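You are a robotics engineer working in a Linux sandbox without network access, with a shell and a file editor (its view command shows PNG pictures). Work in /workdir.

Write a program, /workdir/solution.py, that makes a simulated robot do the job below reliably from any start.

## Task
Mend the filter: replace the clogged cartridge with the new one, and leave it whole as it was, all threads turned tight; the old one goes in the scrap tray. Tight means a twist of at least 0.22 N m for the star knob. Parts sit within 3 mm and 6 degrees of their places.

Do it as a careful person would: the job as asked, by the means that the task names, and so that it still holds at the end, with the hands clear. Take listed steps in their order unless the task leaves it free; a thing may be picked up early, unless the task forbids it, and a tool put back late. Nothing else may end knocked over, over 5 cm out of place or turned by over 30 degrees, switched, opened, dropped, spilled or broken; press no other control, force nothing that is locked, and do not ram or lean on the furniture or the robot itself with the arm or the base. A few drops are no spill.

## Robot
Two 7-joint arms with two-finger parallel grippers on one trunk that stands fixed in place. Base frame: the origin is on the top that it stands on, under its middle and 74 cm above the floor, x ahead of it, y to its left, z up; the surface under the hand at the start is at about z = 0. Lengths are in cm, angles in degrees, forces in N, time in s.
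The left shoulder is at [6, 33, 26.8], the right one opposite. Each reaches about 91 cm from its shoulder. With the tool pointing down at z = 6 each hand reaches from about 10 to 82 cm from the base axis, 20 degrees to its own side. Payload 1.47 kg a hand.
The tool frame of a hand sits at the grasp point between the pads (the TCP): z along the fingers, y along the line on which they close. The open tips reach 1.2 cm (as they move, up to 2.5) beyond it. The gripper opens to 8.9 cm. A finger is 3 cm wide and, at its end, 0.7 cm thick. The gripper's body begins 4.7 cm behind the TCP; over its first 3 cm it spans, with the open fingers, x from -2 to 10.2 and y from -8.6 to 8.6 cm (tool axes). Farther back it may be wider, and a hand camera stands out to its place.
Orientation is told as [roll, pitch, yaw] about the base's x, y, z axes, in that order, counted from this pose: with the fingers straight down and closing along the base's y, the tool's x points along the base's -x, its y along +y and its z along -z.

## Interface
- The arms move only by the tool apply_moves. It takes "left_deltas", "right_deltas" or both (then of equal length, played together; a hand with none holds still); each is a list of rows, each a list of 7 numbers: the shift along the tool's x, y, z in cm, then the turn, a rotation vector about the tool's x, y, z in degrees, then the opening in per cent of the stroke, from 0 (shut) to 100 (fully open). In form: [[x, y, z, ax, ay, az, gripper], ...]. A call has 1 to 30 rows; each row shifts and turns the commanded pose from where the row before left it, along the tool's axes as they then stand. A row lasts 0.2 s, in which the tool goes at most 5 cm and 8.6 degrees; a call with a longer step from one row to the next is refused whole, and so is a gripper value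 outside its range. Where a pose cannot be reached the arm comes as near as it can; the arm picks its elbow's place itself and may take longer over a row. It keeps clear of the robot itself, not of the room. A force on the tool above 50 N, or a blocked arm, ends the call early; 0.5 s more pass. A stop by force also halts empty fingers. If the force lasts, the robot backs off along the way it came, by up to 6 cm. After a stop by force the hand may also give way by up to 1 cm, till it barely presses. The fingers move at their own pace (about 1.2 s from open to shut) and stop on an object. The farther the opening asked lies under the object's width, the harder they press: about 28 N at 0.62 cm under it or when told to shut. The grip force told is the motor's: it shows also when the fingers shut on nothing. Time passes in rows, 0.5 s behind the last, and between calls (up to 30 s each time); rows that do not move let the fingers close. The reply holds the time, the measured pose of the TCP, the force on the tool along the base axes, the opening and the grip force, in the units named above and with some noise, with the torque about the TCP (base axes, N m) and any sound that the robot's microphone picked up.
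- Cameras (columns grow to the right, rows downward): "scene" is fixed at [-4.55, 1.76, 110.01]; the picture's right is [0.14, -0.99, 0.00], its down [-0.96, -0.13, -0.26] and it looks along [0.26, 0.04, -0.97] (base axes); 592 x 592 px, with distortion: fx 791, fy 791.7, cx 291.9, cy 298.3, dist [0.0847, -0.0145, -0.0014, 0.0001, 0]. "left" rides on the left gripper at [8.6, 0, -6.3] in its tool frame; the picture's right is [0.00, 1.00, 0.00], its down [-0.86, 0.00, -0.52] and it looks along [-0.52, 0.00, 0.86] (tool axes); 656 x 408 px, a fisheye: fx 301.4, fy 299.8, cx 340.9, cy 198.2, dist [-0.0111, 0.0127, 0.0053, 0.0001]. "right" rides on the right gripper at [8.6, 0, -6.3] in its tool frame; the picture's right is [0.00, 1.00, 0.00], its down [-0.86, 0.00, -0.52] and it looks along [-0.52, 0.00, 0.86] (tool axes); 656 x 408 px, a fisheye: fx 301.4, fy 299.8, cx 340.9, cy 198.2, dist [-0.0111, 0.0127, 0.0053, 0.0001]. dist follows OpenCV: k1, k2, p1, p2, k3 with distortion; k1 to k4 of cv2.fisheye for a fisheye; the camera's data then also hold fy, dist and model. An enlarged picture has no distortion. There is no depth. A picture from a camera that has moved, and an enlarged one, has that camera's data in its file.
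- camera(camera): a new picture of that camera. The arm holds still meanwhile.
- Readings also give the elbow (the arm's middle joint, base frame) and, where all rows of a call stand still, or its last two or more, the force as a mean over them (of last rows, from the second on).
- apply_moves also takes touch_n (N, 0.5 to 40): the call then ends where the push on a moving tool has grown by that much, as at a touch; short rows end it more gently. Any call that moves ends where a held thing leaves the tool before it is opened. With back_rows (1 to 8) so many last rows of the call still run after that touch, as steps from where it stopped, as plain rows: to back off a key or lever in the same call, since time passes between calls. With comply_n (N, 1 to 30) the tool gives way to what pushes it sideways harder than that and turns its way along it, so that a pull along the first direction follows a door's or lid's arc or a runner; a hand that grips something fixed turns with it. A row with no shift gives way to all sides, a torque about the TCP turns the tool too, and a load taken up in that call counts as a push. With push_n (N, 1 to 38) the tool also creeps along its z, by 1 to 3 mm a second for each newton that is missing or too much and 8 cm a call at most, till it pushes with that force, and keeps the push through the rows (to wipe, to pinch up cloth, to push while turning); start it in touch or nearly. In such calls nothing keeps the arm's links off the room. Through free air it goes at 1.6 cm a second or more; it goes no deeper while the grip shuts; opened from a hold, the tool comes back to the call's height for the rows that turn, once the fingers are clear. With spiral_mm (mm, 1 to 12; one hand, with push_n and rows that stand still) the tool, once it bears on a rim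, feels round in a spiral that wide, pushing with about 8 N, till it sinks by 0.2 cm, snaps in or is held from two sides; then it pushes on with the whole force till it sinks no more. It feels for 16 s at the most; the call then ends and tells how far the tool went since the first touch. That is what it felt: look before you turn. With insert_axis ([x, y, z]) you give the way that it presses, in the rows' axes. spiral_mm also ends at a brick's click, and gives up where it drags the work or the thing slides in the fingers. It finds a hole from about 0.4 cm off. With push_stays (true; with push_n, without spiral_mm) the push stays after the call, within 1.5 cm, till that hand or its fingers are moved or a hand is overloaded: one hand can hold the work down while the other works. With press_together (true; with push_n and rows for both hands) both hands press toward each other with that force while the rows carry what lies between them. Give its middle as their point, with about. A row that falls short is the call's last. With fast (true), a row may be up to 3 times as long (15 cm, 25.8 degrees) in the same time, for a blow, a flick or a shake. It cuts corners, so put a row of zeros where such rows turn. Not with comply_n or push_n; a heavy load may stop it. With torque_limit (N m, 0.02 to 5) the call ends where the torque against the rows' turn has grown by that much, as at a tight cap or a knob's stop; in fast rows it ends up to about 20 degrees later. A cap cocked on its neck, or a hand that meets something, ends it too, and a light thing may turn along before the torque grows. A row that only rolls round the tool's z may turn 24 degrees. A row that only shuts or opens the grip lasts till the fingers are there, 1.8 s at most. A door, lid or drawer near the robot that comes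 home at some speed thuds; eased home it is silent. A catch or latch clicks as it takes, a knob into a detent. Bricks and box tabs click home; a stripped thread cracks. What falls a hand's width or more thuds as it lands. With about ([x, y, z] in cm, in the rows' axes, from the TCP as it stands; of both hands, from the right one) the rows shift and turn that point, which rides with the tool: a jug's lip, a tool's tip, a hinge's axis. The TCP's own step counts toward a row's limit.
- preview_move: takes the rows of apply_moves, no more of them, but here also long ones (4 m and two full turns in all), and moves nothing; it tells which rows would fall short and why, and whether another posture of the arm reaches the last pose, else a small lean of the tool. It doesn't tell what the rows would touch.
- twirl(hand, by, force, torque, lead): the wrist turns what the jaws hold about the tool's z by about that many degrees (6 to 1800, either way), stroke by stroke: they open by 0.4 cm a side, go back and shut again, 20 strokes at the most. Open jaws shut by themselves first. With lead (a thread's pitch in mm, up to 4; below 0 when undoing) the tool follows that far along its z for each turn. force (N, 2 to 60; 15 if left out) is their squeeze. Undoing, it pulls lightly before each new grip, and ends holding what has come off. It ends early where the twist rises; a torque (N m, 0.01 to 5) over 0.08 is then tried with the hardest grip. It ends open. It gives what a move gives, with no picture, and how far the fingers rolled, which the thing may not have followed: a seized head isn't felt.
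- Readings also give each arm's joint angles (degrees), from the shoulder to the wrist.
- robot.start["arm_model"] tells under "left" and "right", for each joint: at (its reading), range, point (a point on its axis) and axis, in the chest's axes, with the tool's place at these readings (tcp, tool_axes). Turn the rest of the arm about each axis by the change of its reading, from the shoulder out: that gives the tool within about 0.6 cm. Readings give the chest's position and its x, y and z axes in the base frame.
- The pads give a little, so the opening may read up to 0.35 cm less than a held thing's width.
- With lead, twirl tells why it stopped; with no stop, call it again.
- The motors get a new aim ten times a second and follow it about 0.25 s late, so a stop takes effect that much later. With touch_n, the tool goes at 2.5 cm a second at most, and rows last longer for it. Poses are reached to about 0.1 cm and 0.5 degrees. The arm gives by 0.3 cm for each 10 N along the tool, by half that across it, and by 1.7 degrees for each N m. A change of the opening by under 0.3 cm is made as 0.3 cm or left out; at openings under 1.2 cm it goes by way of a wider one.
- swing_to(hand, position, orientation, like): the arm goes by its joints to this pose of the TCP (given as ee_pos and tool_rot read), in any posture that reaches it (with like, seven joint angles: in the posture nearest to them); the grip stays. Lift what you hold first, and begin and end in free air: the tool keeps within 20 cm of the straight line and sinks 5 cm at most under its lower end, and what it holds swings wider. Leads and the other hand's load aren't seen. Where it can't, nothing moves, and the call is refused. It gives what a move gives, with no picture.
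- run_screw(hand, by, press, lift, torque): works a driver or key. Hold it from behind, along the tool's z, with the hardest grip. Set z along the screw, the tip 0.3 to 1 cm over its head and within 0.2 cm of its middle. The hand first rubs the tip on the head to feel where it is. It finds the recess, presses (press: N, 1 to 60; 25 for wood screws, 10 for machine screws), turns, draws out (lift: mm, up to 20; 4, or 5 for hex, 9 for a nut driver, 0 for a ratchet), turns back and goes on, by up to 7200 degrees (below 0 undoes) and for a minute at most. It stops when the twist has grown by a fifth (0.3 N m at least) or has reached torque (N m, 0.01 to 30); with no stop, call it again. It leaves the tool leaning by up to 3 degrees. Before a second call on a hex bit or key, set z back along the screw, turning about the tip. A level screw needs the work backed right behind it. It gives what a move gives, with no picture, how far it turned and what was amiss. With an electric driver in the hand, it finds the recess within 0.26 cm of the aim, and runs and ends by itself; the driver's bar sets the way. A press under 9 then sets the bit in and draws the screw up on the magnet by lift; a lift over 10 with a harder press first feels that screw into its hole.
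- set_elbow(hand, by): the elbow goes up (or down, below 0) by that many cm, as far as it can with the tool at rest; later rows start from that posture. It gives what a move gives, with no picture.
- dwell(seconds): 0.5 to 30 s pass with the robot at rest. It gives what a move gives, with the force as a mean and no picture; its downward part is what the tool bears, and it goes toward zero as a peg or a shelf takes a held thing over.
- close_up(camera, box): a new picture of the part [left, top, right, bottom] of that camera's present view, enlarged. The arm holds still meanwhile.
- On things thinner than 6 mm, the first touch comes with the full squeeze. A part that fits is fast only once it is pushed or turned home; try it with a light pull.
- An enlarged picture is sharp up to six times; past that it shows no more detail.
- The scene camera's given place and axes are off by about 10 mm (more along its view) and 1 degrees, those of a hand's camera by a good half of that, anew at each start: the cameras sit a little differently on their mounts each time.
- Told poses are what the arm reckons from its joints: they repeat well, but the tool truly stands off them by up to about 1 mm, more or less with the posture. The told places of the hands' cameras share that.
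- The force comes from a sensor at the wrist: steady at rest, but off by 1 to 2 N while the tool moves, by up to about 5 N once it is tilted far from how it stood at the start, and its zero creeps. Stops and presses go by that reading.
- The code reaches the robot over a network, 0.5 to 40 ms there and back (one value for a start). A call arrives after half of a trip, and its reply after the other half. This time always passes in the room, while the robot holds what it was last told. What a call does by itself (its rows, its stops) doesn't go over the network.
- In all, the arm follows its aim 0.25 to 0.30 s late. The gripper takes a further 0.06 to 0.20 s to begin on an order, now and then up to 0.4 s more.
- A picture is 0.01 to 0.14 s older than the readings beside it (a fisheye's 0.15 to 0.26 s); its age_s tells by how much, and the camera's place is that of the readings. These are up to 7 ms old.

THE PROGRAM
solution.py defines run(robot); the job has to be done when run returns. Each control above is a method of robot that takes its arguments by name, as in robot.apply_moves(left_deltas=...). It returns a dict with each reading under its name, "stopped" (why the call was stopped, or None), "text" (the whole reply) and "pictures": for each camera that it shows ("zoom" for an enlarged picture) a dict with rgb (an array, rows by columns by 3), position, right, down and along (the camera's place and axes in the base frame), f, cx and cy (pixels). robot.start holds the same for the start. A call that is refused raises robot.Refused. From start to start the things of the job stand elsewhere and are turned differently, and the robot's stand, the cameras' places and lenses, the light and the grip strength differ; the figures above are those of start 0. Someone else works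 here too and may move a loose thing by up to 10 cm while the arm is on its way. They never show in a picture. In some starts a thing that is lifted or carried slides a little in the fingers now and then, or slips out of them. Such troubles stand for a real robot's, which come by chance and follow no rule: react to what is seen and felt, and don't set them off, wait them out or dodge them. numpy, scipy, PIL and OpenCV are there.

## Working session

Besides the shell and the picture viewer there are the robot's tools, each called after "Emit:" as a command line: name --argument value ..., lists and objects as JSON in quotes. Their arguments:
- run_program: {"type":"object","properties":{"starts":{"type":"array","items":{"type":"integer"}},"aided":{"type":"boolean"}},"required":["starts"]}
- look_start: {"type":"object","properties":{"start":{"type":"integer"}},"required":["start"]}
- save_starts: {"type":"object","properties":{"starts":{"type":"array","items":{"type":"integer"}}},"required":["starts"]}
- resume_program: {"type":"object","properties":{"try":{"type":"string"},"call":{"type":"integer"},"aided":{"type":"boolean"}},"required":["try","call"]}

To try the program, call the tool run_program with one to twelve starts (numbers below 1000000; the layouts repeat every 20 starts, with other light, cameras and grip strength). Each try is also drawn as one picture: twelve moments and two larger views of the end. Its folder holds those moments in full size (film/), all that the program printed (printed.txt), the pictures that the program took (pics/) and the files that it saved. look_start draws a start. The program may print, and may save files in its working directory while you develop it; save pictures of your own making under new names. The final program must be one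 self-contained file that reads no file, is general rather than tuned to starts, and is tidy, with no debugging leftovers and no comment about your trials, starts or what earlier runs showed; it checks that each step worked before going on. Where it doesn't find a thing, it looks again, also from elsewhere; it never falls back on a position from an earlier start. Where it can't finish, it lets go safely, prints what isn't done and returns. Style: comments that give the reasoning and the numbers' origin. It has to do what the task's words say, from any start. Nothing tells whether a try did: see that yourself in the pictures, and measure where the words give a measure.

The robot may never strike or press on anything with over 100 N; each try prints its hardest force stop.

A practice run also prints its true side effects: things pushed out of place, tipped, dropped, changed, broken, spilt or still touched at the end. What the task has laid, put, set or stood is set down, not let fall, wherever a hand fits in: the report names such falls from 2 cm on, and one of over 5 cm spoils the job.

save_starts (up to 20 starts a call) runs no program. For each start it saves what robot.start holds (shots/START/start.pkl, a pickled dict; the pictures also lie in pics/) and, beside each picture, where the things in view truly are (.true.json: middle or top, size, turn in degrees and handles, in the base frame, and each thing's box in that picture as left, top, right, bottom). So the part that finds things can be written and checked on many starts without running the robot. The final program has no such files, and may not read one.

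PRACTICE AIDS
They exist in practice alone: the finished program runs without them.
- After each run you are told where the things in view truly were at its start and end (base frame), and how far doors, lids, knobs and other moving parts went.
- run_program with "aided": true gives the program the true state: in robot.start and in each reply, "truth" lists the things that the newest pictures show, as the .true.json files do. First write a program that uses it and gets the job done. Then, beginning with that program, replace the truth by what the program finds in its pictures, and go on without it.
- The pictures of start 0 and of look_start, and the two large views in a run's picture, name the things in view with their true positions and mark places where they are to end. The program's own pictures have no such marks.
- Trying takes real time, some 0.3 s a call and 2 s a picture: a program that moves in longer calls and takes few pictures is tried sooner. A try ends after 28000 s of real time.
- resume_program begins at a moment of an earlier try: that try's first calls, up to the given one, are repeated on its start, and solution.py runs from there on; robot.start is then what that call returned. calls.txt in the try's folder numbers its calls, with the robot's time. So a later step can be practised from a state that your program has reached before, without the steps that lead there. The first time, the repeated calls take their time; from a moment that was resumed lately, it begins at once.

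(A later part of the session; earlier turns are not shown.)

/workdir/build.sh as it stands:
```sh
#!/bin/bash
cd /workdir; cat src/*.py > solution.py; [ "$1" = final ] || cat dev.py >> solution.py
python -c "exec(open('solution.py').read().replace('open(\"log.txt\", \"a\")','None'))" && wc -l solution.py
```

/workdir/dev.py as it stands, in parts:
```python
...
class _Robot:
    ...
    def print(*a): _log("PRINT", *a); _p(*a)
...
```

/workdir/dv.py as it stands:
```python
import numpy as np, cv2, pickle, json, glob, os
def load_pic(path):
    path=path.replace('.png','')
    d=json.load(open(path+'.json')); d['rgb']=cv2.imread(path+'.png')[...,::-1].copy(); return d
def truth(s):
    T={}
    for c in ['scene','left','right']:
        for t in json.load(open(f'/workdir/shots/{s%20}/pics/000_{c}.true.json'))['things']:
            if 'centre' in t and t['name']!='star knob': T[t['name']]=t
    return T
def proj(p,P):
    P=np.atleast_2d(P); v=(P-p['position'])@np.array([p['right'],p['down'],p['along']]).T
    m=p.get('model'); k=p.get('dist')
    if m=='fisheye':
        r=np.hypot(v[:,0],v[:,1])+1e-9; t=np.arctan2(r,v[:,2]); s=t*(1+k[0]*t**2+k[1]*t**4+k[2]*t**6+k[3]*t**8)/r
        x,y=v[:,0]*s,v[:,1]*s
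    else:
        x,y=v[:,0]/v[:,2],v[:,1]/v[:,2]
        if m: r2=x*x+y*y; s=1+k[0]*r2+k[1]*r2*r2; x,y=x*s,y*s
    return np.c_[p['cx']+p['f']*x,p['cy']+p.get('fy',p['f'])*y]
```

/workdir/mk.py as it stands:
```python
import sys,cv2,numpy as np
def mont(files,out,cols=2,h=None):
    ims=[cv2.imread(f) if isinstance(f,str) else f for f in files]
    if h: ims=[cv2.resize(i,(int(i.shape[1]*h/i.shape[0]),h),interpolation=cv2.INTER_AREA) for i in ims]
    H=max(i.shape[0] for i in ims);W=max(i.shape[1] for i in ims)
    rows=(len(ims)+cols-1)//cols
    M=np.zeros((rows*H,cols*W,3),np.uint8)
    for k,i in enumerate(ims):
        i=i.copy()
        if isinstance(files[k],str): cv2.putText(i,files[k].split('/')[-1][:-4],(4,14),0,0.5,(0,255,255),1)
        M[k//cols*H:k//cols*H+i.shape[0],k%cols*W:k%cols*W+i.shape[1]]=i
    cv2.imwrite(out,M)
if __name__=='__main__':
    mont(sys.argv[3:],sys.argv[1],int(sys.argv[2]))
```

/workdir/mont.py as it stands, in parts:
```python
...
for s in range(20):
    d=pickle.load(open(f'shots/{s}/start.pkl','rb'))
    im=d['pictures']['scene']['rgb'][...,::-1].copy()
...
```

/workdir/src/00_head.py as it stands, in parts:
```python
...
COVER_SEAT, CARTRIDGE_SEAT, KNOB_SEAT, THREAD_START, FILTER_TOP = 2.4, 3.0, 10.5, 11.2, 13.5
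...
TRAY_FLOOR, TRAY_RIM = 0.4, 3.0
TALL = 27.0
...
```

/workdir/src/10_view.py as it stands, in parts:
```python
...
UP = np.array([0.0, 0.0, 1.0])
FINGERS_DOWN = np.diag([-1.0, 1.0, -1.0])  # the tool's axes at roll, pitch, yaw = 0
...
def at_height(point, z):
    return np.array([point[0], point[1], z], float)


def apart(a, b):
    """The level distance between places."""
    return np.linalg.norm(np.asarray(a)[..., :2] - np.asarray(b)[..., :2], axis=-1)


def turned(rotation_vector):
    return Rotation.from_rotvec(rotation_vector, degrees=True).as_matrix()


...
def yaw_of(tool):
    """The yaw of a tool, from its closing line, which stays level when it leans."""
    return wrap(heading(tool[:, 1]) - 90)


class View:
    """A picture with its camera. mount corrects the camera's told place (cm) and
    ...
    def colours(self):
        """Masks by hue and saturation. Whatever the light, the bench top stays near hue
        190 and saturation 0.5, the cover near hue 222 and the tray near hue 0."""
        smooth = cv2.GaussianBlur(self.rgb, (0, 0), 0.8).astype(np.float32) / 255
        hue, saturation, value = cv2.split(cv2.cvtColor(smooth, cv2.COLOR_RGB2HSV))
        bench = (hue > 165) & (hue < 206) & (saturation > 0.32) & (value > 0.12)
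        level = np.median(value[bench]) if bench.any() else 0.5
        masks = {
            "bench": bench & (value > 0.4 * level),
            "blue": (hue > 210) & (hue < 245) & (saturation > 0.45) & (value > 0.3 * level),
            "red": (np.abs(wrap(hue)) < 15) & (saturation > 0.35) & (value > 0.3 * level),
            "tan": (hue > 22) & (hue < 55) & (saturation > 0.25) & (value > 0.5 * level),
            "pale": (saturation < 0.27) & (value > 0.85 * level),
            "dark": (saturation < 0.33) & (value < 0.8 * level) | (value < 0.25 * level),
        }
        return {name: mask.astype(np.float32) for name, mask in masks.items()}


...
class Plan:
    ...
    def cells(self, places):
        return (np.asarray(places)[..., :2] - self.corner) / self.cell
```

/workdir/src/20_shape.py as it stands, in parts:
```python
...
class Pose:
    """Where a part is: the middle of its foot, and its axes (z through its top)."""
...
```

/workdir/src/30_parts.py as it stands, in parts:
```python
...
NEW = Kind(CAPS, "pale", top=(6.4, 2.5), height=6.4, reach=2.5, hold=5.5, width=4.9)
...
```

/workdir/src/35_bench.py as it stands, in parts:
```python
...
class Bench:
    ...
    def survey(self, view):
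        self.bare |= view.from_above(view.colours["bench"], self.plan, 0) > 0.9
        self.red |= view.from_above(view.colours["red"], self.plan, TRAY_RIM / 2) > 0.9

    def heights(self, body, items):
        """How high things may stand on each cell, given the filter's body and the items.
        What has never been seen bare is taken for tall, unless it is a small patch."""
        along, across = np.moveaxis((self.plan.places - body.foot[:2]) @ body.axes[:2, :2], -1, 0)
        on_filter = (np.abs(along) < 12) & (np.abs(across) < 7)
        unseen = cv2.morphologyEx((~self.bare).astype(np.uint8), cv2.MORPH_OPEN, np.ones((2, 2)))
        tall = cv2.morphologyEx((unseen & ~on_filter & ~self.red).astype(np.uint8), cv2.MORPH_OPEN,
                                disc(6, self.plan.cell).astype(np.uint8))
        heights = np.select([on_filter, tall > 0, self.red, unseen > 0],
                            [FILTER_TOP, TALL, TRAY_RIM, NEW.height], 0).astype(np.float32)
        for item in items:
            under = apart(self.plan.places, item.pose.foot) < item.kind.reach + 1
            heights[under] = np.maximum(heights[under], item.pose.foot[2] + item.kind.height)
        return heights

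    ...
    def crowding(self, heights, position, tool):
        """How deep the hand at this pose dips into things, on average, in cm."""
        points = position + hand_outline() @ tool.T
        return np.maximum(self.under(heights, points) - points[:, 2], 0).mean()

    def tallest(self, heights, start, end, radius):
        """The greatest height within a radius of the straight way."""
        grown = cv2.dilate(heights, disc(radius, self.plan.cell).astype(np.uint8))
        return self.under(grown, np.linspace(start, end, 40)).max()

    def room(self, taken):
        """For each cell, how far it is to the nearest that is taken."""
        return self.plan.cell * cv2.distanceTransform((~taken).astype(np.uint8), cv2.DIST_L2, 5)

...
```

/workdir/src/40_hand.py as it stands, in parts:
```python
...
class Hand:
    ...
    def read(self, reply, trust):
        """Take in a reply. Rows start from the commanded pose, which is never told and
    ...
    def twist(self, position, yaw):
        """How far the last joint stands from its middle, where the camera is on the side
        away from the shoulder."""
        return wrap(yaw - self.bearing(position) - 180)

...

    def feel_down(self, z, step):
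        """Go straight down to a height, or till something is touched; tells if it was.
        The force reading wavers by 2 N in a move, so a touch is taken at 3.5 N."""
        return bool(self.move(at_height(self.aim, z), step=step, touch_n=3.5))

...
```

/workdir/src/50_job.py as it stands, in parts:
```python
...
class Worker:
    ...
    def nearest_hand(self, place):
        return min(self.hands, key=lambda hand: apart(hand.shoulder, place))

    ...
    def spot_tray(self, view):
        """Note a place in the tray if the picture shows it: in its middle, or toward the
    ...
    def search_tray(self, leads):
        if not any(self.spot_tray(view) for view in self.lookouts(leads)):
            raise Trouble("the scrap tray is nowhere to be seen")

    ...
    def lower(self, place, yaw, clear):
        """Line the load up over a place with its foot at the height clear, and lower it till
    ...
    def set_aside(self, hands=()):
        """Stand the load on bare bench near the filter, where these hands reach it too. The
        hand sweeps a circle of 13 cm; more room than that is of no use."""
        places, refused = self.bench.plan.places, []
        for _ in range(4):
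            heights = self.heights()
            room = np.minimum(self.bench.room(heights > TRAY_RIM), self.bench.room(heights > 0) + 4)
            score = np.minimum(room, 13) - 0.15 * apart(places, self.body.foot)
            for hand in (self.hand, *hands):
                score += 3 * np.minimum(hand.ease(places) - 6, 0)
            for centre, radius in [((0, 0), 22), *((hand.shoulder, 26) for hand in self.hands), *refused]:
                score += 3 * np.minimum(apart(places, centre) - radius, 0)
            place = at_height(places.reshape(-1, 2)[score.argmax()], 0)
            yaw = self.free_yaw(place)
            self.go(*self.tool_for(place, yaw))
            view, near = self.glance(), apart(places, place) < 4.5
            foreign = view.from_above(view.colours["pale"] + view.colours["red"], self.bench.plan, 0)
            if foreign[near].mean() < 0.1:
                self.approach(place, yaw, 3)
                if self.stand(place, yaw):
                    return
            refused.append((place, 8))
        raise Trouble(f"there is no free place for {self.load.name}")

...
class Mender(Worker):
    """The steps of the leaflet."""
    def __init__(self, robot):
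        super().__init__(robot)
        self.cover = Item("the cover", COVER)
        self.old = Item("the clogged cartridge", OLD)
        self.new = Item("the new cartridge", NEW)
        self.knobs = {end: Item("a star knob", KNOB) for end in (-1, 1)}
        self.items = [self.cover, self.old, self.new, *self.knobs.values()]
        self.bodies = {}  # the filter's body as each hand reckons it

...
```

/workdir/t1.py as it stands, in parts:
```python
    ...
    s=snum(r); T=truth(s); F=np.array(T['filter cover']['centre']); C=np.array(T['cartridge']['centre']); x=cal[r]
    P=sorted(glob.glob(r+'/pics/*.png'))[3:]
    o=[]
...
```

```bash
cd /workdir; cat > t2.py <<'E'
import glob
for f in sorted(glob.glob('/workdir/src/*.py')): exec(open(f).read())
from dv import *
from mk import mont
cal=pickle.load(open('cal.pkl','rb'))
ims=[]
for r in sorted(cal,key=lambda r:int(r.split('start')[1])):
    s=int(r.split('start')[1]); T=truth(s); x=cal[r]
    class R: start=pickle.load(open(f'shots/{s}/start.pkl','rb'))
    m=Mender(R); m.body=Pose([x[6],x[7],0],turned(UP*x[8])); m.hand=m.nearest_hand(m.body.foot)
    for f in sorted(glob.glob(r+'/pics/*.png'))[4:8]:
        v=View(load_pic(f),x[:6]); m.bench.survey(v); m.spot_tray(v)
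    m.new.pose=Pose(at_height(T['cartridge']['centre'],0))
    out=[]
    for it in (*m.knobs.values(),m.cover):
        m.load=it; m.held=Pose([0,0,it.kind.hold],FINGERS_DOWN)
        class Done(Exception): pass
        def go(p,t):
            it.pose=Pose(at_height(p,0),turned(UP*yaw_of(t))); out.append((p[:2].round().tolist(),round(m.hand.twist(p,yaw_of(t))),round(m.bench.crowding(m.heights(),p,t),2),m.bench.tallest(m.heights(),m.body.foot,p,it.kind.reach+2))); raise Done
        m.go=go
        try: m.set_aside()
        except Done: pass
    m.load=None
    H=m.heights(); im=cv2.applyColorMap((H*9).astype(np.uint8),cv2.COLORMAP_JET); im=cv2.resize(im,None,fx=3,fy=3,interpolation=0)
    c=m.bench.plan.cells(m.tray)*3+1; cv2.circle(im,(int(c[0]),int(c[1])),5,(255,255,255),-1)
    im=np.ascontiguousarray(im.transpose(1,0,2)[::-1,::-1]); cv2.putText(im,str(s),(4,20),0,0.7,(255,255,255),2); ims.append(im[30:300])
    cv2.putText(ims[-1],str(s),(4,20),0,0.7,(255,255,255),2)
    print(s,m.hand.side,' '.join(map(str,out)).replace('np.float32','').replace('np.float64',''),m.tray[:2],T.get('scrap tray',{}).get('centre'))
mont(ims,'v/a.png',4)
E
python t2.py
```

```text
0 left ([50.0, 36.0], 0, (0.0), (13.5)) ([27.0, 49.0], 0, (0.0), (13.5)) ([48.0, 47.0], 0, (0.0), (18.984375)) [ 21. -14.] [21.6, -13.9, 1.5]
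1 right ([53.0, -25.0], 0, (0.0), (13.5)) ([42.0, -25.0], 0, (0.0), (13.5)) ([29.0, -1.0], 0, (0.0), (13.5)) [ 70. -16.] None
2 right ([36.0, 21.0], 0, (0.0), (13.5)) ([44.0, 16.0], 0, (0.0), (13.5)) ([44.0, 4.0], 40, (0.0), (27.0)) [ 33. -31.] [33.7, -29.1, 1.5]
3 left ([32.0, 33.0], 0, (0.0), (13.5)) ([41.0, -16.0], 0, (0.0), (13.5)) ([30.0, 44.0], 0, (0.0), (13.5)) [ 20. -18.] [19.9, -18.3, 1.5]
4 left ([42.0, -12.0], 0, (0.0), (13.5)) ([30.0, 44.0], 0, (0.0), (13.5)) ([41.0, 47.0], 0, (0.0), (13.5)) [ 20. -14.] [20.6, -15.0, 1.5]
5 left ([32.0, 27.0], 0, (0.0), (13.5)) ([41.0, 34.0], 0, (0.0), (13.5)) ([31.0, 40.0], 0, (0.0), (13.5)) [ 24. -28.] [22.2, -25.7, 1.5]
6 left ([40.0, 35.0], 0, (0.0), (13.5)) ([32.0, 44.0], 0, (0.0), (13.5)) ([51.0, 37.0], 0, (0.0), (13.5)) [ 17. -16.] None
7 left ([39.0, 37.0], 60, (0.0), (13.5)) ([40.0, 48.0], 0, (0.0), (13.5)) ([45.0, 12.0], -60, (0.0), (13.5)) [ 30. -10.] [30.3, -7.6, 1.5]
9 left ([48.0, 40.0], 0, (0.0), (13.5)) ([24.0, 52.0], 0, (0.0), (13.5)) ([45.0, 51.0], 0, (0.0), (13.5)) [ 24. -22.] [24.5, -20.5, 1.5]
10 left ([32.0, 32.0], 0, (0.0), (13.5)) ([44.0, 32.0], 0, (0.0), (13.5)) ([38.0, 42.0], 0, (0.0), (13.5)) [ 32. -27.] [31.7, -26.2, 1.5]
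11 left ([31.0, 40.0], 40, (0.0), (13.5)) ([32.0, 31.0], 80, (0.0), (13.5)) ([49.0, -11.0], 0, (0.0), (27.0)) [ 30. -17.] [29.3, -17.8, 1.5]
13 left ([30.0, 45.0], 0, (0.0), (13.5)) ([45.0, 42.0], 0, (0.0), (13.5)) ([39.0, 52.0], 0, (0.0), (13.5)) [ 19. -16.] None
14 left ([38.0, 33.0], 0, (0.0), (13.5)) ([31.0, 43.0], 0, (0.0), (13.5)) ([47.0, 40.0], 0, (0.0), (27.0)) [ 27. -26.] [26.6, -24.1, 1.5]
15 left ([32.0, 32.0], 0, (0.0), (13.5)) ([43.0, 30.0], 0, (0.0), (13.5)) ([39.0, 41.0], 0, (0.0), (13.5)) [ 26. -16.] [25.0, -12.7, 1.5]
17 right ([54.0, -32.0], 0, (0.0), (19.073828)) ([50.0, -43.0], 0, (0.0), (13.5)) ([23.0, -53.0], 0, (0.0), (13.5)) [ 29. -33.] [29.5, -31.1, 1.5]
18 right ([32.0, 16.0], 0, (0.0), (13.5)) ([47.0, -29.0], 0, (0.0), (13.5)) ([41.0, -8.0], 60, (0.0), (13.5)) [ 26. -31.] [24.7, -32.1, 1.5]
```

View /workdir/v/a.png

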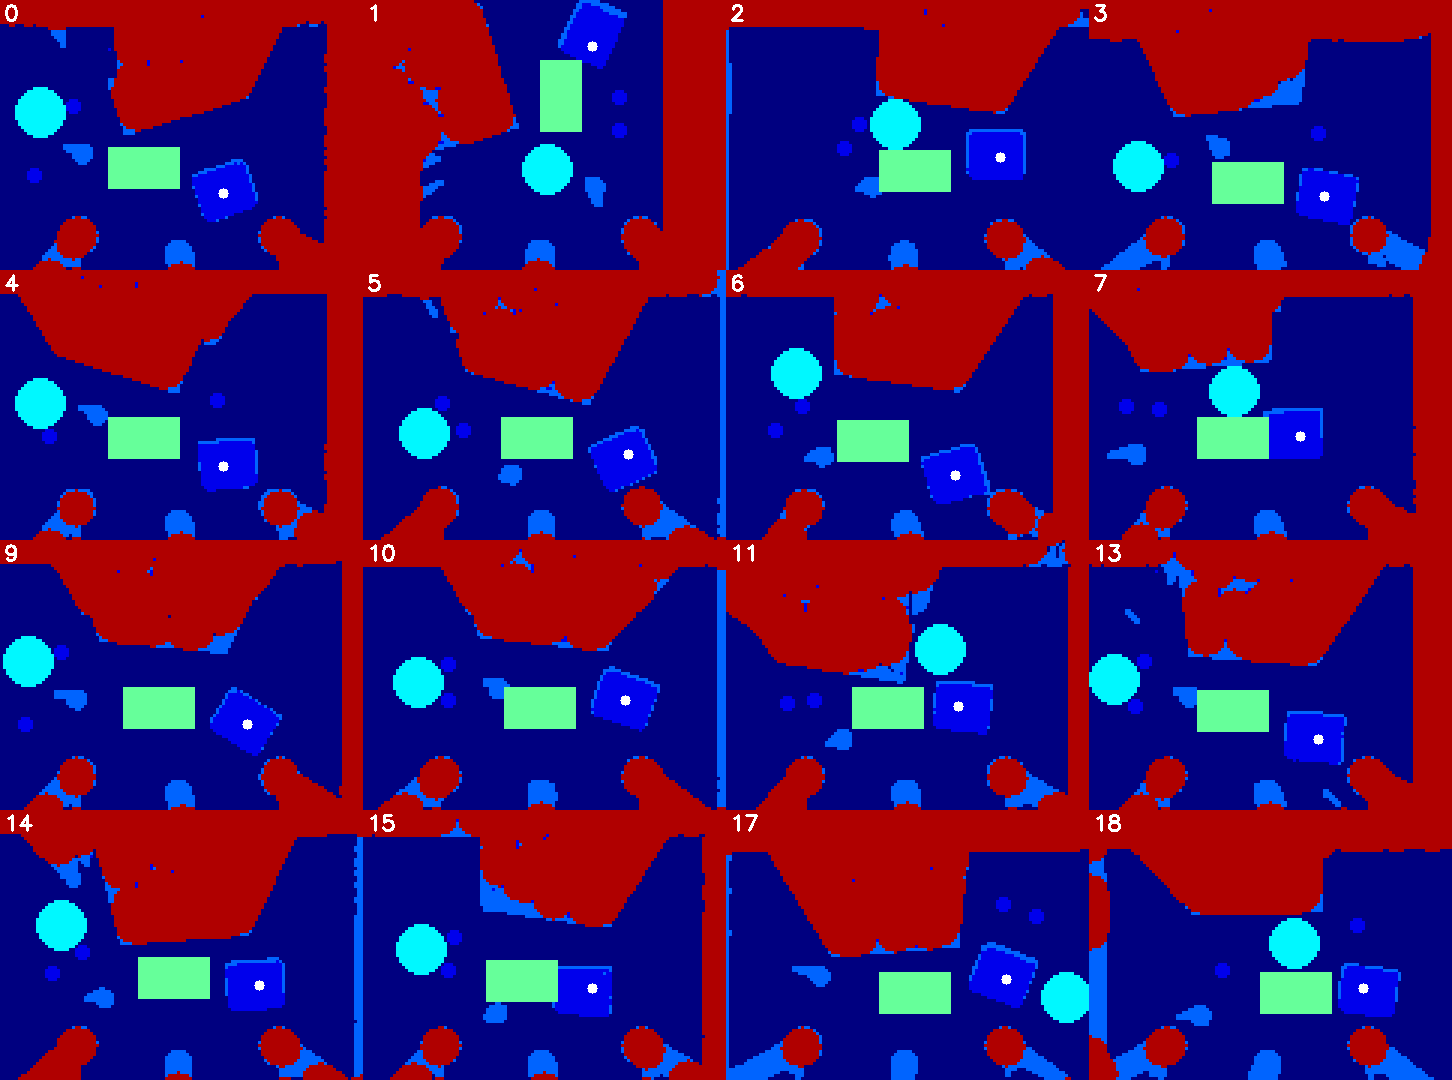

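```bash
cd /workdir; python - <<'E'
s=open('src/35_bench.py').read()
s=s.replace('''        heights = np.select([on_filter, tall > 0, self.red, unseen > 0],
                            [FILTER_TOP, TALL, TRAY_RIM, NEW.height], 0).astype(np.float32)''','''        # A tall thing's patch takes in the bench that it hides, so its border counts as lower.
        slope = np.minimum(NEW.height + 3 * self.room(tall == 0), TALL)
        heights = np.select([on_filter, tall > 0, self.red, unseen > 0],
                            [FILTER_TOP, slope, TRAY_RIM, NEW.height], 0).astype(np.float32)''')
open('src/35_bench.py','w').write(s)
s=open('src/50_job.py').read()
s=s.replace('''            room = np.minimum(self.bench.room(heights > TRAY_RIM), self.bench.room(heights > 0) + 4)
            score = np.minimum(room, 13) - 0.15 * apart(places, self.body.foot)
''','''            score = (np.minimum(self.bench.room(heights > FILTER_TOP) - 15, 0)
                     + np.minimum(self.bench.room(heights > 0) - 7 - self.load.kind.reach / 2, 0)
                     - 0.1 * apart(places, self.body.foot))
''')
open('src/50_job.py','w').write(s)
E
python t2.py; ./build.sh
```

```text
0 left ([45.0, 34.0], 0, (0.0), (13.5)) ([30.0, 44.0], 0, (0.0), (13.5)) ([58.0, 36.0], 0, (0.0), (23.28694)) [ 21. -14.] [21.6, -13.9, 1.5]
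1 right ([53.0, -20.0], -60, (0.0), (13.5)) ([43.0, -20.0], -80, (0.0), (13.5)) ([31.0, -4.0], 0, (0.0), (13.5)) [ 70. -16.] None
2 right ([34.0, 17.0], 0, (0.0), (13.5)) ([44.0, 15.0], 0, (0.0), (13.5)) ([29.0, -50.0], 0, (0.0), (13.5)) [ 33. -31.] [33.7, -29.1, 1.5]
3 left ([39.0, 1.0], 0, (0.0), (13.5)) ([37.0, -9.0], 0, (0.0), (13.5)) ([32.0, 30.0], 0, (0.0), (13.5)) [ 20. -18.] [19.9, -18.3, 1.5]
4 left ([36.0, -7.0], 0, (0.0), (13.5)) ([32.0, 38.0], 0, (0.0), (13.5)) ([44.0, 44.0], 0, (0.0), (13.5)) [ 20. -14.] [20.6, -15.0, 1.5]
5 left ([30.0, 22.0], 80, (0.0), (13.5)) ([39.0, 27.0], 0, (0.01), (13.5)) ([32.0, 38.0], 0, (0.0), (13.5)) [ 24. -28.] [22.2, -25.7, 1.5]
6 left ([34.0, 31.0], 40, (0.0), (13.5)) ([33.0, -8.0], 0, (0.0), (13.5)) ([47.0, 35.0], 0, (0.0), (13.5)) [ 17. -16.] None
7 left ([32.0, 32.0], 60, (0.0), (13.5)) ([43.0, 12.0], 0, (0.01), (13.5)) ([50.0, -9.0], 0, (0.0), (13.5)) [ 30. -10.] [30.3, -7.6, 1.5]
9 left ([39.0, 26.0], 20, (0.0), (13.5)) ([43.0, 36.0], 0, (0.0), (13.5)) ([27.0, 51.0], 0, (0.0), (13.5)) [ 24. -22.] [24.5, -20.5, 1.5]
10 left ([32.0, 26.0], 0, (0.0), (13.5)) ([43.0, 27.0], 0, (0.0), (13.5)) ([32.0, 39.0], 0, (0.0), (13.5)) [ 32. -27.] [31.7, -26.2, 1.5]
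11 left ([46.0, -13.0], 0, (0.0), (13.5)) ([31.0, 41.0], 0, (0.0), (13.5)) ([24.0, 52.0], 0, (0.0), (13.5)) [ 30. -17.] [29.3, -17.8, 1.5]
13 left ([32.0, 40.0], 0, (0.0), (13.5)) ([42.0, 37.0], 0, (0.0), (13.5)) ([25.0, 51.0], 0, (0.0), (13.5)) [ 19. -16.] None
14 left ([34.0, 30.0], 0, (0.0), (13.5)) ([43.0, 35.0], 0, (0.0), (13.5)) ([30.0, 43.0], 0, (0.0), (13.5)) [ 27. -26.] [26.6, -24.1, 1.5]
15 left ([43.0, 12.0], 0, (0.01), (13.5)) ([32.0, 27.0], 60, (0.0), (13.5)) ([45.0, 29.0], 0, (0.0), (13.5)) [ 26. -16.] [25.0, -12.7, 1.5]
17 right ([49.0, -31.0], 0, (0.0), (13.5)) ([25.0, 15.0], 0, (0.0), (13.5)) ([47.0, -44.0], 0, (0.0), (13.5)) [ 29. -33.] [29.5, -31.1, 1.5]
18 right ([39.0, -14.0], 0, (0.01), (13.5)) ([24.0, 11.0], 0, (0.0), (13.5)) ([37.0, 12.0], 0, (0.0), (13.5)) [ 26. -31.] [24.7, -32.1, 1.5]
1284 solution.py
```

Emit:
run_program --starts '[0,1,18,17]' --aided true

```text
start 0: the program ran to its end; ended at 1354 s after 634 calls; force stops 0; side effects: none; picture: runs/013_start0/film.png
truly, at the start (base frame, cm): cartridge middle [34.2, 32.8, 3.2], turned 28.0 degrees; filter cover middle [29.0, 12.0, 7.7], turned -90.0 degrees; star knob middle [29.0, 18.2, 12.0], turned -90.0 degrees; star knob middle [29.0, 5.8, 12.0], turned -90.0 degrees; clogged cartridge middle [29.0, 12.0, 6.2], turned -90.0 degrees; scrap tray top [21.6, -13.9, 0.4], turned -72.0 degrees; leaflet middle [54.5, 0.7, 13.3], turned -73.0 degrees; scrap tray middle [21.6, -13.9, 1.5], turned -72.0 degrees
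truly, at the end (base frame, cm): cartridge middle [29.0, 12.0, 6.2], turned -122.0 degrees; filter cover middle [29.0, 11.9, 7.7], turned -90.0 degrees; star knob middle [35.0, -5.9, 1.5], turned 127.0 degrees; star knob middle [44.8, 33.9, 1.5], turned -179.0 degrees; clogged cartridge middle [21.2, -13.0, 3.6], turned -129.0 degrees; scrap tray top [21.6, -13.9, 0.4], turned -72.0 degrees; white strainer block middle [25.5, -80.5, 0.7], turned -90.0 degrees
Stopped: a star knob will not go in its place. Not done: screw the first knob on; screw the second knob on; check that both knobs are tight.

start 1: the program ran to its end; ended at 873 s after 323 calls; force stops 0; side effects: none; picture: runs/013_start1/film.png
truly, at the start (base frame, cm): cartridge middle [23.1, -16.8, 3.2], turned 68.0 degrees; filter cover middle [53.0, -6.0, 7.7], turned 0.0 degrees; star knob middle [46.8, -6.0, 12.0], turned 0.0 degrees; star knob middle [59.2, -6.0, 12.0], turned 0.0 degrees; clogged cartridge middle [53.0, -6.0, 6.2], turned 0.0 degrees; scrap tray top [73.2, -16.0, 0.4], turned -26.0 degrees; leaflet middle [59.2, 23.1, 13.3], turned 18.0 degrees
truly, at the end (base frame, cm): cartridge middle [23.1, -16.8, 3.2], turned 68.0 degrees; filter cover middle [30.9, -5.0, 5.3], turned 48.0 degrees; star knob middle [52.8, -22.0, 1.5], turned 119.0 degrees; star knob middle [42.8, -21.0, 1.5], turned 130.0 degrees; clogged cartridge middle [70.0, -16.1, 3.6], turned 15.0 degrees; scrap tray top [73.2, -16.0, 0.4], turned -26.0 degrees
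Stopped: the new cartridge cannot be gripped. Not done: seat the new cartridge; put the cover on; screw the first knob on; screw the second knob on; check that both knobs are tight.

start 18: the program ran to its end; ended at 1441 s after 688 calls; force stops 0; side effects: none; picture: runs/013_start18/film.png
truly, at the start (base frame, cm): cartridge middle [16.7, 23.1, 3.2], turned -67.0 degrees; filter cover middle [24.0, -8.0, 7.7], turned -90.0 degrees; star knob middle [24.0, -1.8, 12.0], turned -90.0 degrees; star knob middle [24.0, -14.2, 12.0], turned -90.0 degrees; clogged cartridge middle [24.0, -8.0, 6.2], turned -90.0 degrees; scrap tray top [24.7, -32.1, 0.4], turned -97.0 degrees; leaflet middle [58.8, 3.4, 13.3], turned -88.0 degrees; scrap tray middle [24.7, -32.1, 1.5], turned -97.0 degrees
truly, at the end (base frame, cm): cartridge middle [24.0, -8.0, 6.2], turned 172.0 degrees; filter cover middle [24.0, -7.9, 7.7], turned -90.0 degrees; star knob middle [38.0, -0.1, 1.5], turned -134.0 degrees; star knob middle [37.9, -16.0, 1.5], turned -134.0 degrees; clogged cartridge middle [24.0, -30.9, 3.6], turned -172.0 degrees; scrap tray top [24.7, -32.1, 0.4], turned -97.0 degrees
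Stopped: a star knob will not go in its place. Not done: screw the first knob on; screw the second knob on; check that both knobs are tight.

start 17: the program ran to its end; ended at 748 s after 203 calls; force stops 0; side effects: none; picture: runs/013_start17/film.png
truly, at the start (base frame, cm): cartridge middle [30.0, 29.1, 3.2], turned 19.0 degrees; filter cover middle [24.0, -3.0, 7.7], turned -90.0 degrees; star knob middle [24.0, 3.2, 12.0], turned -90.0 degrees; star knob middle [24.0, -9.2, 12.0], turned -90.0 degrees; clogged cartridge middle [24.0, -3.0, 6.2], turned -90.0 degrees; scrap tray top [29.5, -31.1, 0.4], turned -111.0 degrees; leaflet middle [46.4, 3.8, 13.3], turned -85.0 degrees; scrap tray middle [29.5, -31.1, 1.5], turned -111.0 degrees
truly, at the end (base frame, cm): cartridge middle [30.0, 29.1, 3.2], turned 19.0 degrees; filter cover middle [24.0, -3.0, 7.7], turned -90.0 degrees; star knob middle [47.9, -31.1, 1.5], turned -176.0 degrees; star knob middle [21.8, 30.2, 1.5], turned -153.0 degrees; clogged cartridge middle [24.0, -3.0, 6.2], turned -90.0 degrees; scrap tray top [29.5, -31.1, 0.4], turned -111.0 degrees
Stopped: the left arm cannot get to [-1. 33. 23.]: it found no way there; nothing moved. Not done: take the second knob off; take the cover off; put the clogged cartridge in the tray; seat the new cartridge; put the cover on; screw the first knob on; screw the second knob on; check that both knobs are tight.
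```

```bash
cd /workdir; cut -c1-190 runs/013_start0/log.txt | sed 's/fit_standing(\([a-z]*\), P[^)]*)/fs \1/; s/tilt 0.0 //g; s/feel_down/fd/; s/ rolled $//' | head -175
```

```text
   0.0 #0   park(left)
   3.0 #1    swing([14.3, 63.9, 38.0], tool(-105)) -> None [14.3, 63.91, 38.06] gap 8.88
   3.0 #1   park(right)
   6.4 #2    swing([14.3, -63.92, 38.0], tool(105)) -> None [14.27, -63.94, 37.95] gap 8.88
   6.4 #3   search(cover, ([29.0, 11.6, 2.4], [29.0, 11.6, 2.4]), 2.40, rise=1.50)
  14.7 #5    swing([29.0, 11.6, 34.0], tool(137)) -> None [29.02, 11.6, 33.99] gap 8.88
  16.8 #9    fs blue -> (P[28.37, 12.74, 1.69] spin 90.0, 0.65) 
  16.8 #9   calibrate()
  21.3 #13   fs dark -> (P[28.48, 6.33, 10.61] spin -30.1, 0.90) 
  21.3 #13   fs dark -> (P[28.5, 18.28, 10.7] spin -30.1, 0.87) 
  28.7 #17   fs dark -> (P[28.9, 5.35, 10.88] spin -30.0, 0.83) 
  28.7 #17   fs dark -> (P[28.9, 17.41, 10.96] spin -29.8, 0.93) 
  40.0 #23   fs dark -> (P[29.1, 5.68, 11.19] spin -29.8, 0.89) 
  40.0 #23   fs dark -> (P[29.09, 17.66, 11.14] spin 30.2, 0.83) 
  47.2 #27   fs dark -> (P[28.71, 5.99, 10.92] spin 30.4, 0.83) 
  47.2 #27   fs dark -> (P[28.72, 17.97, 10.94] spin -29.7, 0.83) 
  54.0 #31   fs dark -> (P[29.03, 5.39, 11.08] spin 29.6, 0.79) 
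  57.9 #35   fs dark -> (P[29.05, 17.81, 11.01] spin -30.3, 0.79) 
  57.9 #35  calibrate -> None P[29.05, 12.01, 0.0] spin 89.9 [-0.07 -0.53 -0.97  0.02 -0.3  -0.21]
  57.9 #35  survey()
  65.9 #39   spot_tray(.) -> True [21.0, -13.0, 0.4]
  66.9 #41   fs pale -> (P[34.3, 32.92, 0.0] spin 3.1, 0.93) 
  72.6 #44   spot_tray(.) -> False [21.0, -13.0, 0.4]
  78.2 #47   spot_tray(.) -> True [21.0, -14.0, 0.4]
  83.9 #50   spot_tray(.) -> True [22.0, -16.0, 0.4]
  83.9 #50  park(left)
  87.0 #51   swing([14.3, 63.9, 38.0], tool(-105)) -> None [14.21, 63.9, 38.0] gap 8.88
  87.0 #51  calibrate()
  99.1 #54   swing([29.05, 12.01, 34.0], tool(-97)) -> None [29.04, 12.04, 33.94] gap 8.88
 101.4 #57   fs dark -> (P[29.17, 6.41, 10.67] spin 29.9, 0.82) 
 101.4 #57   fs dark -> (P[29.22, 18.49, 10.99] spin 29.7, 0.93) 
 109.0 #61   fs dark -> (P[28.45, 6.31, 10.89] spin -29.9, 0.83) 
 109.0 #61   fs dark -> (P[28.49, 18.33, 10.92] spin 29.9, 0.87) 
 120.4 #67   fs dark -> (P[29.05, 6.17, 11.05] spin 30.0, 0.86) 
 120.4 #67   fs dark -> (P[29.11, 18.18, 11.06] spin -29.9, 0.89) 
 127.9 #71   fs dark -> (P[28.9, 5.83, 10.98] spin 30.1, 0.91) 
 127.9 #71   fs dark -> (P[28.94, 17.85, 10.9] spin 29.6, 0.84) 
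 138.2 #76   fs dark -> (P[28.8, 6.16, 10.91] spin 29.7, 0.83) 
 142.1 #80   fs dark -> (P[28.82, 18.56, 10.95] spin -30.0, 0.82) 
 142.1 #80  calibrate -> None P[28.83, 12.08, 0.0] spin 89.9 [-0.25  0.17 -0.29  0.43  0.16  0.22]
 142.1 #80  survey()
 153.6 #85   spot_tray(.) -> False [22.0, -16.0, 0.4]
 159.2 #88   spot_tray(.) -> True [21.0, -15.0, 0.4]
 164.8 #91   spot_tray(.) -> True [21.0, -15.0, 0.4]
 170.3 #94   spot_tray(.) -> False [21.0, -15.0, 0.4]
 170.3 #94  unscrew(-1)
 170.3 #94   park(right)
 174.1 #95    swing([14.3, -63.92, 38.0], tool(105)) -> None [14.25, -63.93, 37.97] gap 8.88
 184.3 #98   swing([29.04, 5.81, 23.0], tool(90)) -> None [29.05, 5.85, 22.95] gap 8.88
 188.7 #103  fs dark -> (P[29.06, 5.41, 11.12] spin -30.2, 0.81) 
 192.3 #104  fd(14.32, 0.50) -> False [29.01, 5.8, 14.36] gap 4.99
 262.5 #106  twirl(-1800, torque=0.80) ->  [28.95, 5.81, 14.61] gap 5.09 rolled -960.0
 327.3 #107  twirl(-1800, torque=0.80) ->  [28.98, 5.77, 14.84] gap 5.09 rolled -720.0
 374.1 #108  twirl(-1800, torque=0.80) -> it has come off its thread and is still held [28.93, 5.78, 15.5] gap 3.39 rolled -540.0
 374.1 #108 set_aside()
 385.8 #116   fit_held() -> (P[45.26, 34.01, 19.46] tilt 1.8 spin -179.0, 0.80) 
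 385.8 #116  check_load() -> True held P[0.27, -0.05, 3.5] tilt 1.5 spin -179.5 lean 1.4 gap 3.39
 394.7 #119  fd(6.49, 0.50) -> False [44.65, 33.95, 6.43] gap 3.39
 394.7 #119  stand([45.0, 34.0, 0.0], -178.52)
 395.7 #121    fit_held() -> (P[45.03, 34.01, 2.94] tilt 0.5 spin -179.1, 0.81) 
 395.7 #121   check_load() -> True held P[0.26, -0.05, 3.53] tilt 1.4 spin -179.4 lean 1.4 gap 3.39
 395.7 #121   lower([45.0, 34.0, 0.0], -178.52, 2.00)
 402.7 #126    fd(3.02, 0.20) -> True [44.72, 33.91, 3.78] gap 3.39
 403.7 #128     fit_held() -> (P[45.1, 33.98, 0.27] tilt 0.5 spin -179.1, 0.80) 
 403.7 #128    check_load() -> True held P[0.28, -0.05, 3.52] tilt 1.2 spin -179.4 lean 1.2 gap 3.39
 403.7 #128   lower -> 0.27 
 403.7 #128   let_go()
 408.3 #133   fs dark -> (P[44.84, 33.93, 0.0] spin 179.5, 0.65) 
 408.3 #133  stand -> True 
 408.3 #133 unscrew(1)
 419.0 #140  fs dark -> (P[29.05, 17.83, 11.12] spin 30.1, 0.83) 
 422.6 #141  fd(14.32, 0.50) -> False [29.07, 18.24, 14.3] gap 4.96
 493.2 #143  twirl(-1800, torque=0.80) ->  [28.98, 18.2, 14.64] gap 5.09 rolled -980.0
 558.1 #144  twirl(-1800, torque=0.80) ->  [28.96, 18.19, 14.86] gap 5.09 rolled -720.0
 605.3 #145  twirl(-1800, torque=0.80) -> it has come off its thread and is still held [28.98, 18.19, 15.46] gap 3.39 rolled -540.0
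 605.3 #145 set_aside()
 618.7 #149  swing([34.99, -6.01, 23.0], tool(127)) -> None [34.98, -5.99, 22.99] gap 3.39
 621.8 #154   fit_held() -> (P[35.56, -6.56, 19.81] tilt 2.7 spin 127.4, 0.82) 
 621.8 #154  check_load() -> True held P[0.82, -0.12, 3.15] tilt 3.0 spin 179.3 lean -2.9 gap 3.39
 630.8 #157  fd(6.19, 0.50) -> False [34.43, -5.47, 6.32] gap 3.39
 630.8 #157  stand([35.0, -6.0, 0.0], 126.62)
 631.8 #159    fit_held() -> (P[34.54, -5.47, 2.9] tilt 4.2 spin 126.3, 0.80) 
 631.8 #159   check_load() -> True held P[0.25, -0.09, 3.43] tilt 1.5 spin -179.7 lean 1.3 gap 3.39
 631.8 #159   lower([35.0, -6.0, 0.0], 126.62, 2.00)
 637.8 #163    fd(2.92, 0.20) -> True [34.75, -5.82, 3.72] gap 3.39
 638.8 #165     fit_held() -> (P[35.01, -6.0, 0.24] tilt 0.5 spin 126.3, 0.79) 
 638.8 #165    check_load() -> True held P[0.24, -0.11, 3.48] tilt 1.3 spin -179.7 lean 1.1 gap 3.39
 638.8 #165   lower -> 0.24 
 638.8 #165   let_go()
 643.4 #170   fs dark -> (P[34.79, -5.8, 0.0] spin 124.9, 0.66) 
 643.4 #170  stand -> True 
 643.4 #170 take_cover_off()
 643.4 #170  pick(cover, left, 89.95)
 651.1 #175   fd(20.80, 0.50) -> False [29.02, 11.99, 20.78] gap 4.88
 652.1 #177   fs blue -> (P[29.03, 12.02, 2.4] spin 90.0, 0.89) 
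 657.0 #179   fd(13.30, 0.50) -> False [28.99, 12.0, 13.3] gap 4.88
 658.0 #181   fs blue -> (P[29.07, 12.03, 2.4] spin 90.0, 0.78) 
 666.1 #188  set_aside()
 676.7 #195    fit_held() -> (P[29.12, 45.87, 11.95] tilt 0.7 spin -150.4, 0.82) 
 676.7 #195   check_load() -> True held P[0.01, 0.01, 10.98] tilt 0.4 spin 180.0 lean 0.4 gap 2.48
 682.1 #197   fd(13.98, 0.50) -> False [28.99, 45.96, 13.84] gap 2.48
 682.1 #197   stand([29.0, 46.0, 0.0], -150.48)
 683.1 #199     fit_held() -> (P[29.14, 46.0, 2.93] tilt 0.3 spin -150.4, 0.81) 
 683.1 #199    check_load() -> True held P[0.04, 0.02, 10.93] tilt 0.5 spin 180.0 lean 0.4 gap 2.48
 683.1 #199    lower([29.0, 46.0, 0.0], -150.48, 2.00)
 690.7 #204     fd(10.43, 0.20) -> True [28.88, 45.94, 10.99] gap 2.48
 691.7 #206      fit_held() -> (P[28.99, 45.97, 0.01] tilt 0.3 spin -150.9, 0.79) 
 691.7 #206     check_load() -> True held P[0.0, 0.03, 10.96] tilt 0.6 spin 180.0 lean 0.5 gap 2.48
 691.7 #206    lower -> 0.01 
 691.7 #206    let_go()
 696.4 #211    fs blue -> (P[29.02, 45.97, 0.0] spin -150.7, 0.88) 
 696.4 #211   stand -> True 
 696.4 #211 scrap_old()
 696.4 #211  park(left)
 700.9 #213   swing([14.3, 63.9, 38.0], tool(-105)) -> None [14.3, 63.88, 38.04] gap 4.88
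 700.9 #213  pick(clogged, right, 269.89)
 713.2 #216   swing([28.83, 12.08, 29.5], tool(-90)) -> None [28.82, 12.14, 29.49] gap 8.88
 721.1 #219   fd(16.00, 0.50) -> False [28.82, 12.12, 15.99] gap 7.28
 722.1 #221   fs tan -> (P[28.82, 12.06, 3.0] spin 1.8, 0.90) 
 727.1 #223   fd(8.50, 0.50) -> False [28.82, 12.06, 8.44] gap 7.28
 728.1 #225   fs tan -> (P[28.82, 12.06, 3.0] spin 1.2, 0.76) 
 733.9 #229  put_in_tray()
 739.8 #233   spot_tray(.) -> True [21.0, -13.0, 0.4]
 741.9 #236    fit_held() -> (P[20.88, -13.01, 17.48] tilt 0.3 spin -41.4, 0.87) 
 741.9 #236   check_load() -> True held P[-0.09, -0.12, 5.46] tilt 0.5 spin 91.7 lean 0.5 gap 4.93
 748.1 #238   fd(11.46, 0.50) -> False [21.18, -12.95, 11.4] gap 4.93
 749.1 #240   stand([21.0, -13.0, 0.4], -129.75)
 750.2 #242     fit_held() -> (P[21.04, -12.9, 5.96] tilt 0.3 spin -52.0, 0.91) 
 750.2 #242    check_load() -> True held P[-0.1, -0.13, 5.45] tilt 0.6 spin 102.3 lean 0.5 gap 4.93
 750.2 #242    lower([21.0, -13.0, 0.4], -129.75, 2.40)
 755.0 #244     fd(5.35, 0.20) -> True [21.16, -12.99, 5.96] gap 4.93
 756.0 #246      fit_held() -> (P[20.72, -13.26, 0.32] tilt 2.1 spin -61.7, 0.81) 
 756.0 #246     check_load() -> True held P[-0.55, -0.15, 5.64] tilt 2.7 spin 112.0 lean 2.7 gap 4.93
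 756.0 #246    lower -> -0.08 
 756.0 #246    let_go()
 760.9 #251    fs tan -> (P[20.98, -13.0, 0.4] spin -63.4, 0.92) 
 760.9 #251   stand -> True 
 763.7 #254  put_in_tray -> True 
 763.7 #254 seat_new()
 763.7 #254  pick(new)
 763.7 #254   park(right)
 768.8 #256    swing([14.3, -63.92, 38.0], tool(105)) -> None [14.26, -63.91, 38.0] gap 7.33
 774.6 #258   swing([34.3, 32.92, 23.0], tool(-120)) -> None [34.32, 32.92, 23.0] gap 4.88
 781.3 #261   fd(13.00, 0.50) -> False [34.31, 32.89, 13.03] gap 7.28
 782.3 #263   fs pale -> (P[34.19, 32.76, 0.0] spin 6.1, 0.97) 
 790.1 #268   fd(5.50, 0.50) -> False [34.19, 32.77, 5.48] gap 7.28
 791.1 #270   fs pale -> (P[34.17, 32.75, 0.0] spin 5.6, 0.88) 
 796.7 #274  fit_part(new, 3.00, 6.50)
 796.7 #274   fit_load(0, 3.00, 6.50)
 807.2 #279     fit_held() -> (P[29.08, 12.02, 17.61] tilt 0.7 spin -141.3, 0.79) 
 807.2 #279    check_load() -> True held P[0.02, -0.07, 5.37] tilt 0.8 spin 51.3 lean 0.8 gap 4.88
 813.5 #281    fd(11.87, 0.50) -> False [28.96, 12.16, 11.97] gap 4.88
 814.5 #283     fit_held() -> (P[28.99, 12.09, 6.62] tilt 0.2 spin -147.0, 0.79) 
 814.5 #283    check_load() -> True held P[0.02, -0.01, 5.37] tilt 0.9 spin 57.0 lean 0.8 gap 4.88
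 814.5 #283    well_held() -> True 
 814.5 #283    lower([29.05, 12.01, 3.0], 89.95, 6.50)
 823.2 #288     fd(7.87, 0.20) -> True [29.0, 12.05, 8.52] gap 4.88
 824.2 #290      fit_held() -> (P[29.06, 12.06, 3.11] tilt 0.2 spin -150.2, 0.75) 
 824.2 #290     check_load() -> True held P[-0.07, -0.04, 5.41] tilt 0.8 spin 60.2 lean 0.7 gap 4.88
 824.2 #290    lower -> 0.11 
 824.2 #290   fit_load -> True 
 824.2 #290   let_go()
 828.9 #295   fs pale -> (P[29.05, 12.06, 3.02] spin -150.9, 0.85) 
 828.9 #295  fit_part -> True 
 828.9 #295 put_cover_on()
 828.9 #295  pick(cover)
 840.5 #300   fd(18.40, 0.50) -> False [29.12, 46.01, 18.34] gap 4.93
 841.5 #302   fs blue -> (P[29.01, 45.96, 0.0] spin -150.7, 0.88) 
 846.4 #304   fd(10.90, 0.50) -> False [29.03, 45.98, 10.77] gap 4.93
 847.4 #306   fs blue -> (P[29.02, 45.98, 0.0] spin -150.7, 0.75) 
 852.6 #310  fit_part(cover, 2.40, 10.90)
 852.6 #310   fit_load(0, 2.40, 10.90)
 861.2 #314     fit_held() -> (P[29.15, 12.12, 16.07] tilt 0.2 spin 90.2, 0.79) 
 861.2 #314    check_load() -> True held P[-0.16, -0.09, 10.9] tilt 0.1 spin 179.9 lean 0.1 gap 2.48
 865.2 #316    fd(21.80, 0.50) -> False [28.99, 11.88, 21.85] gap 2.48
```

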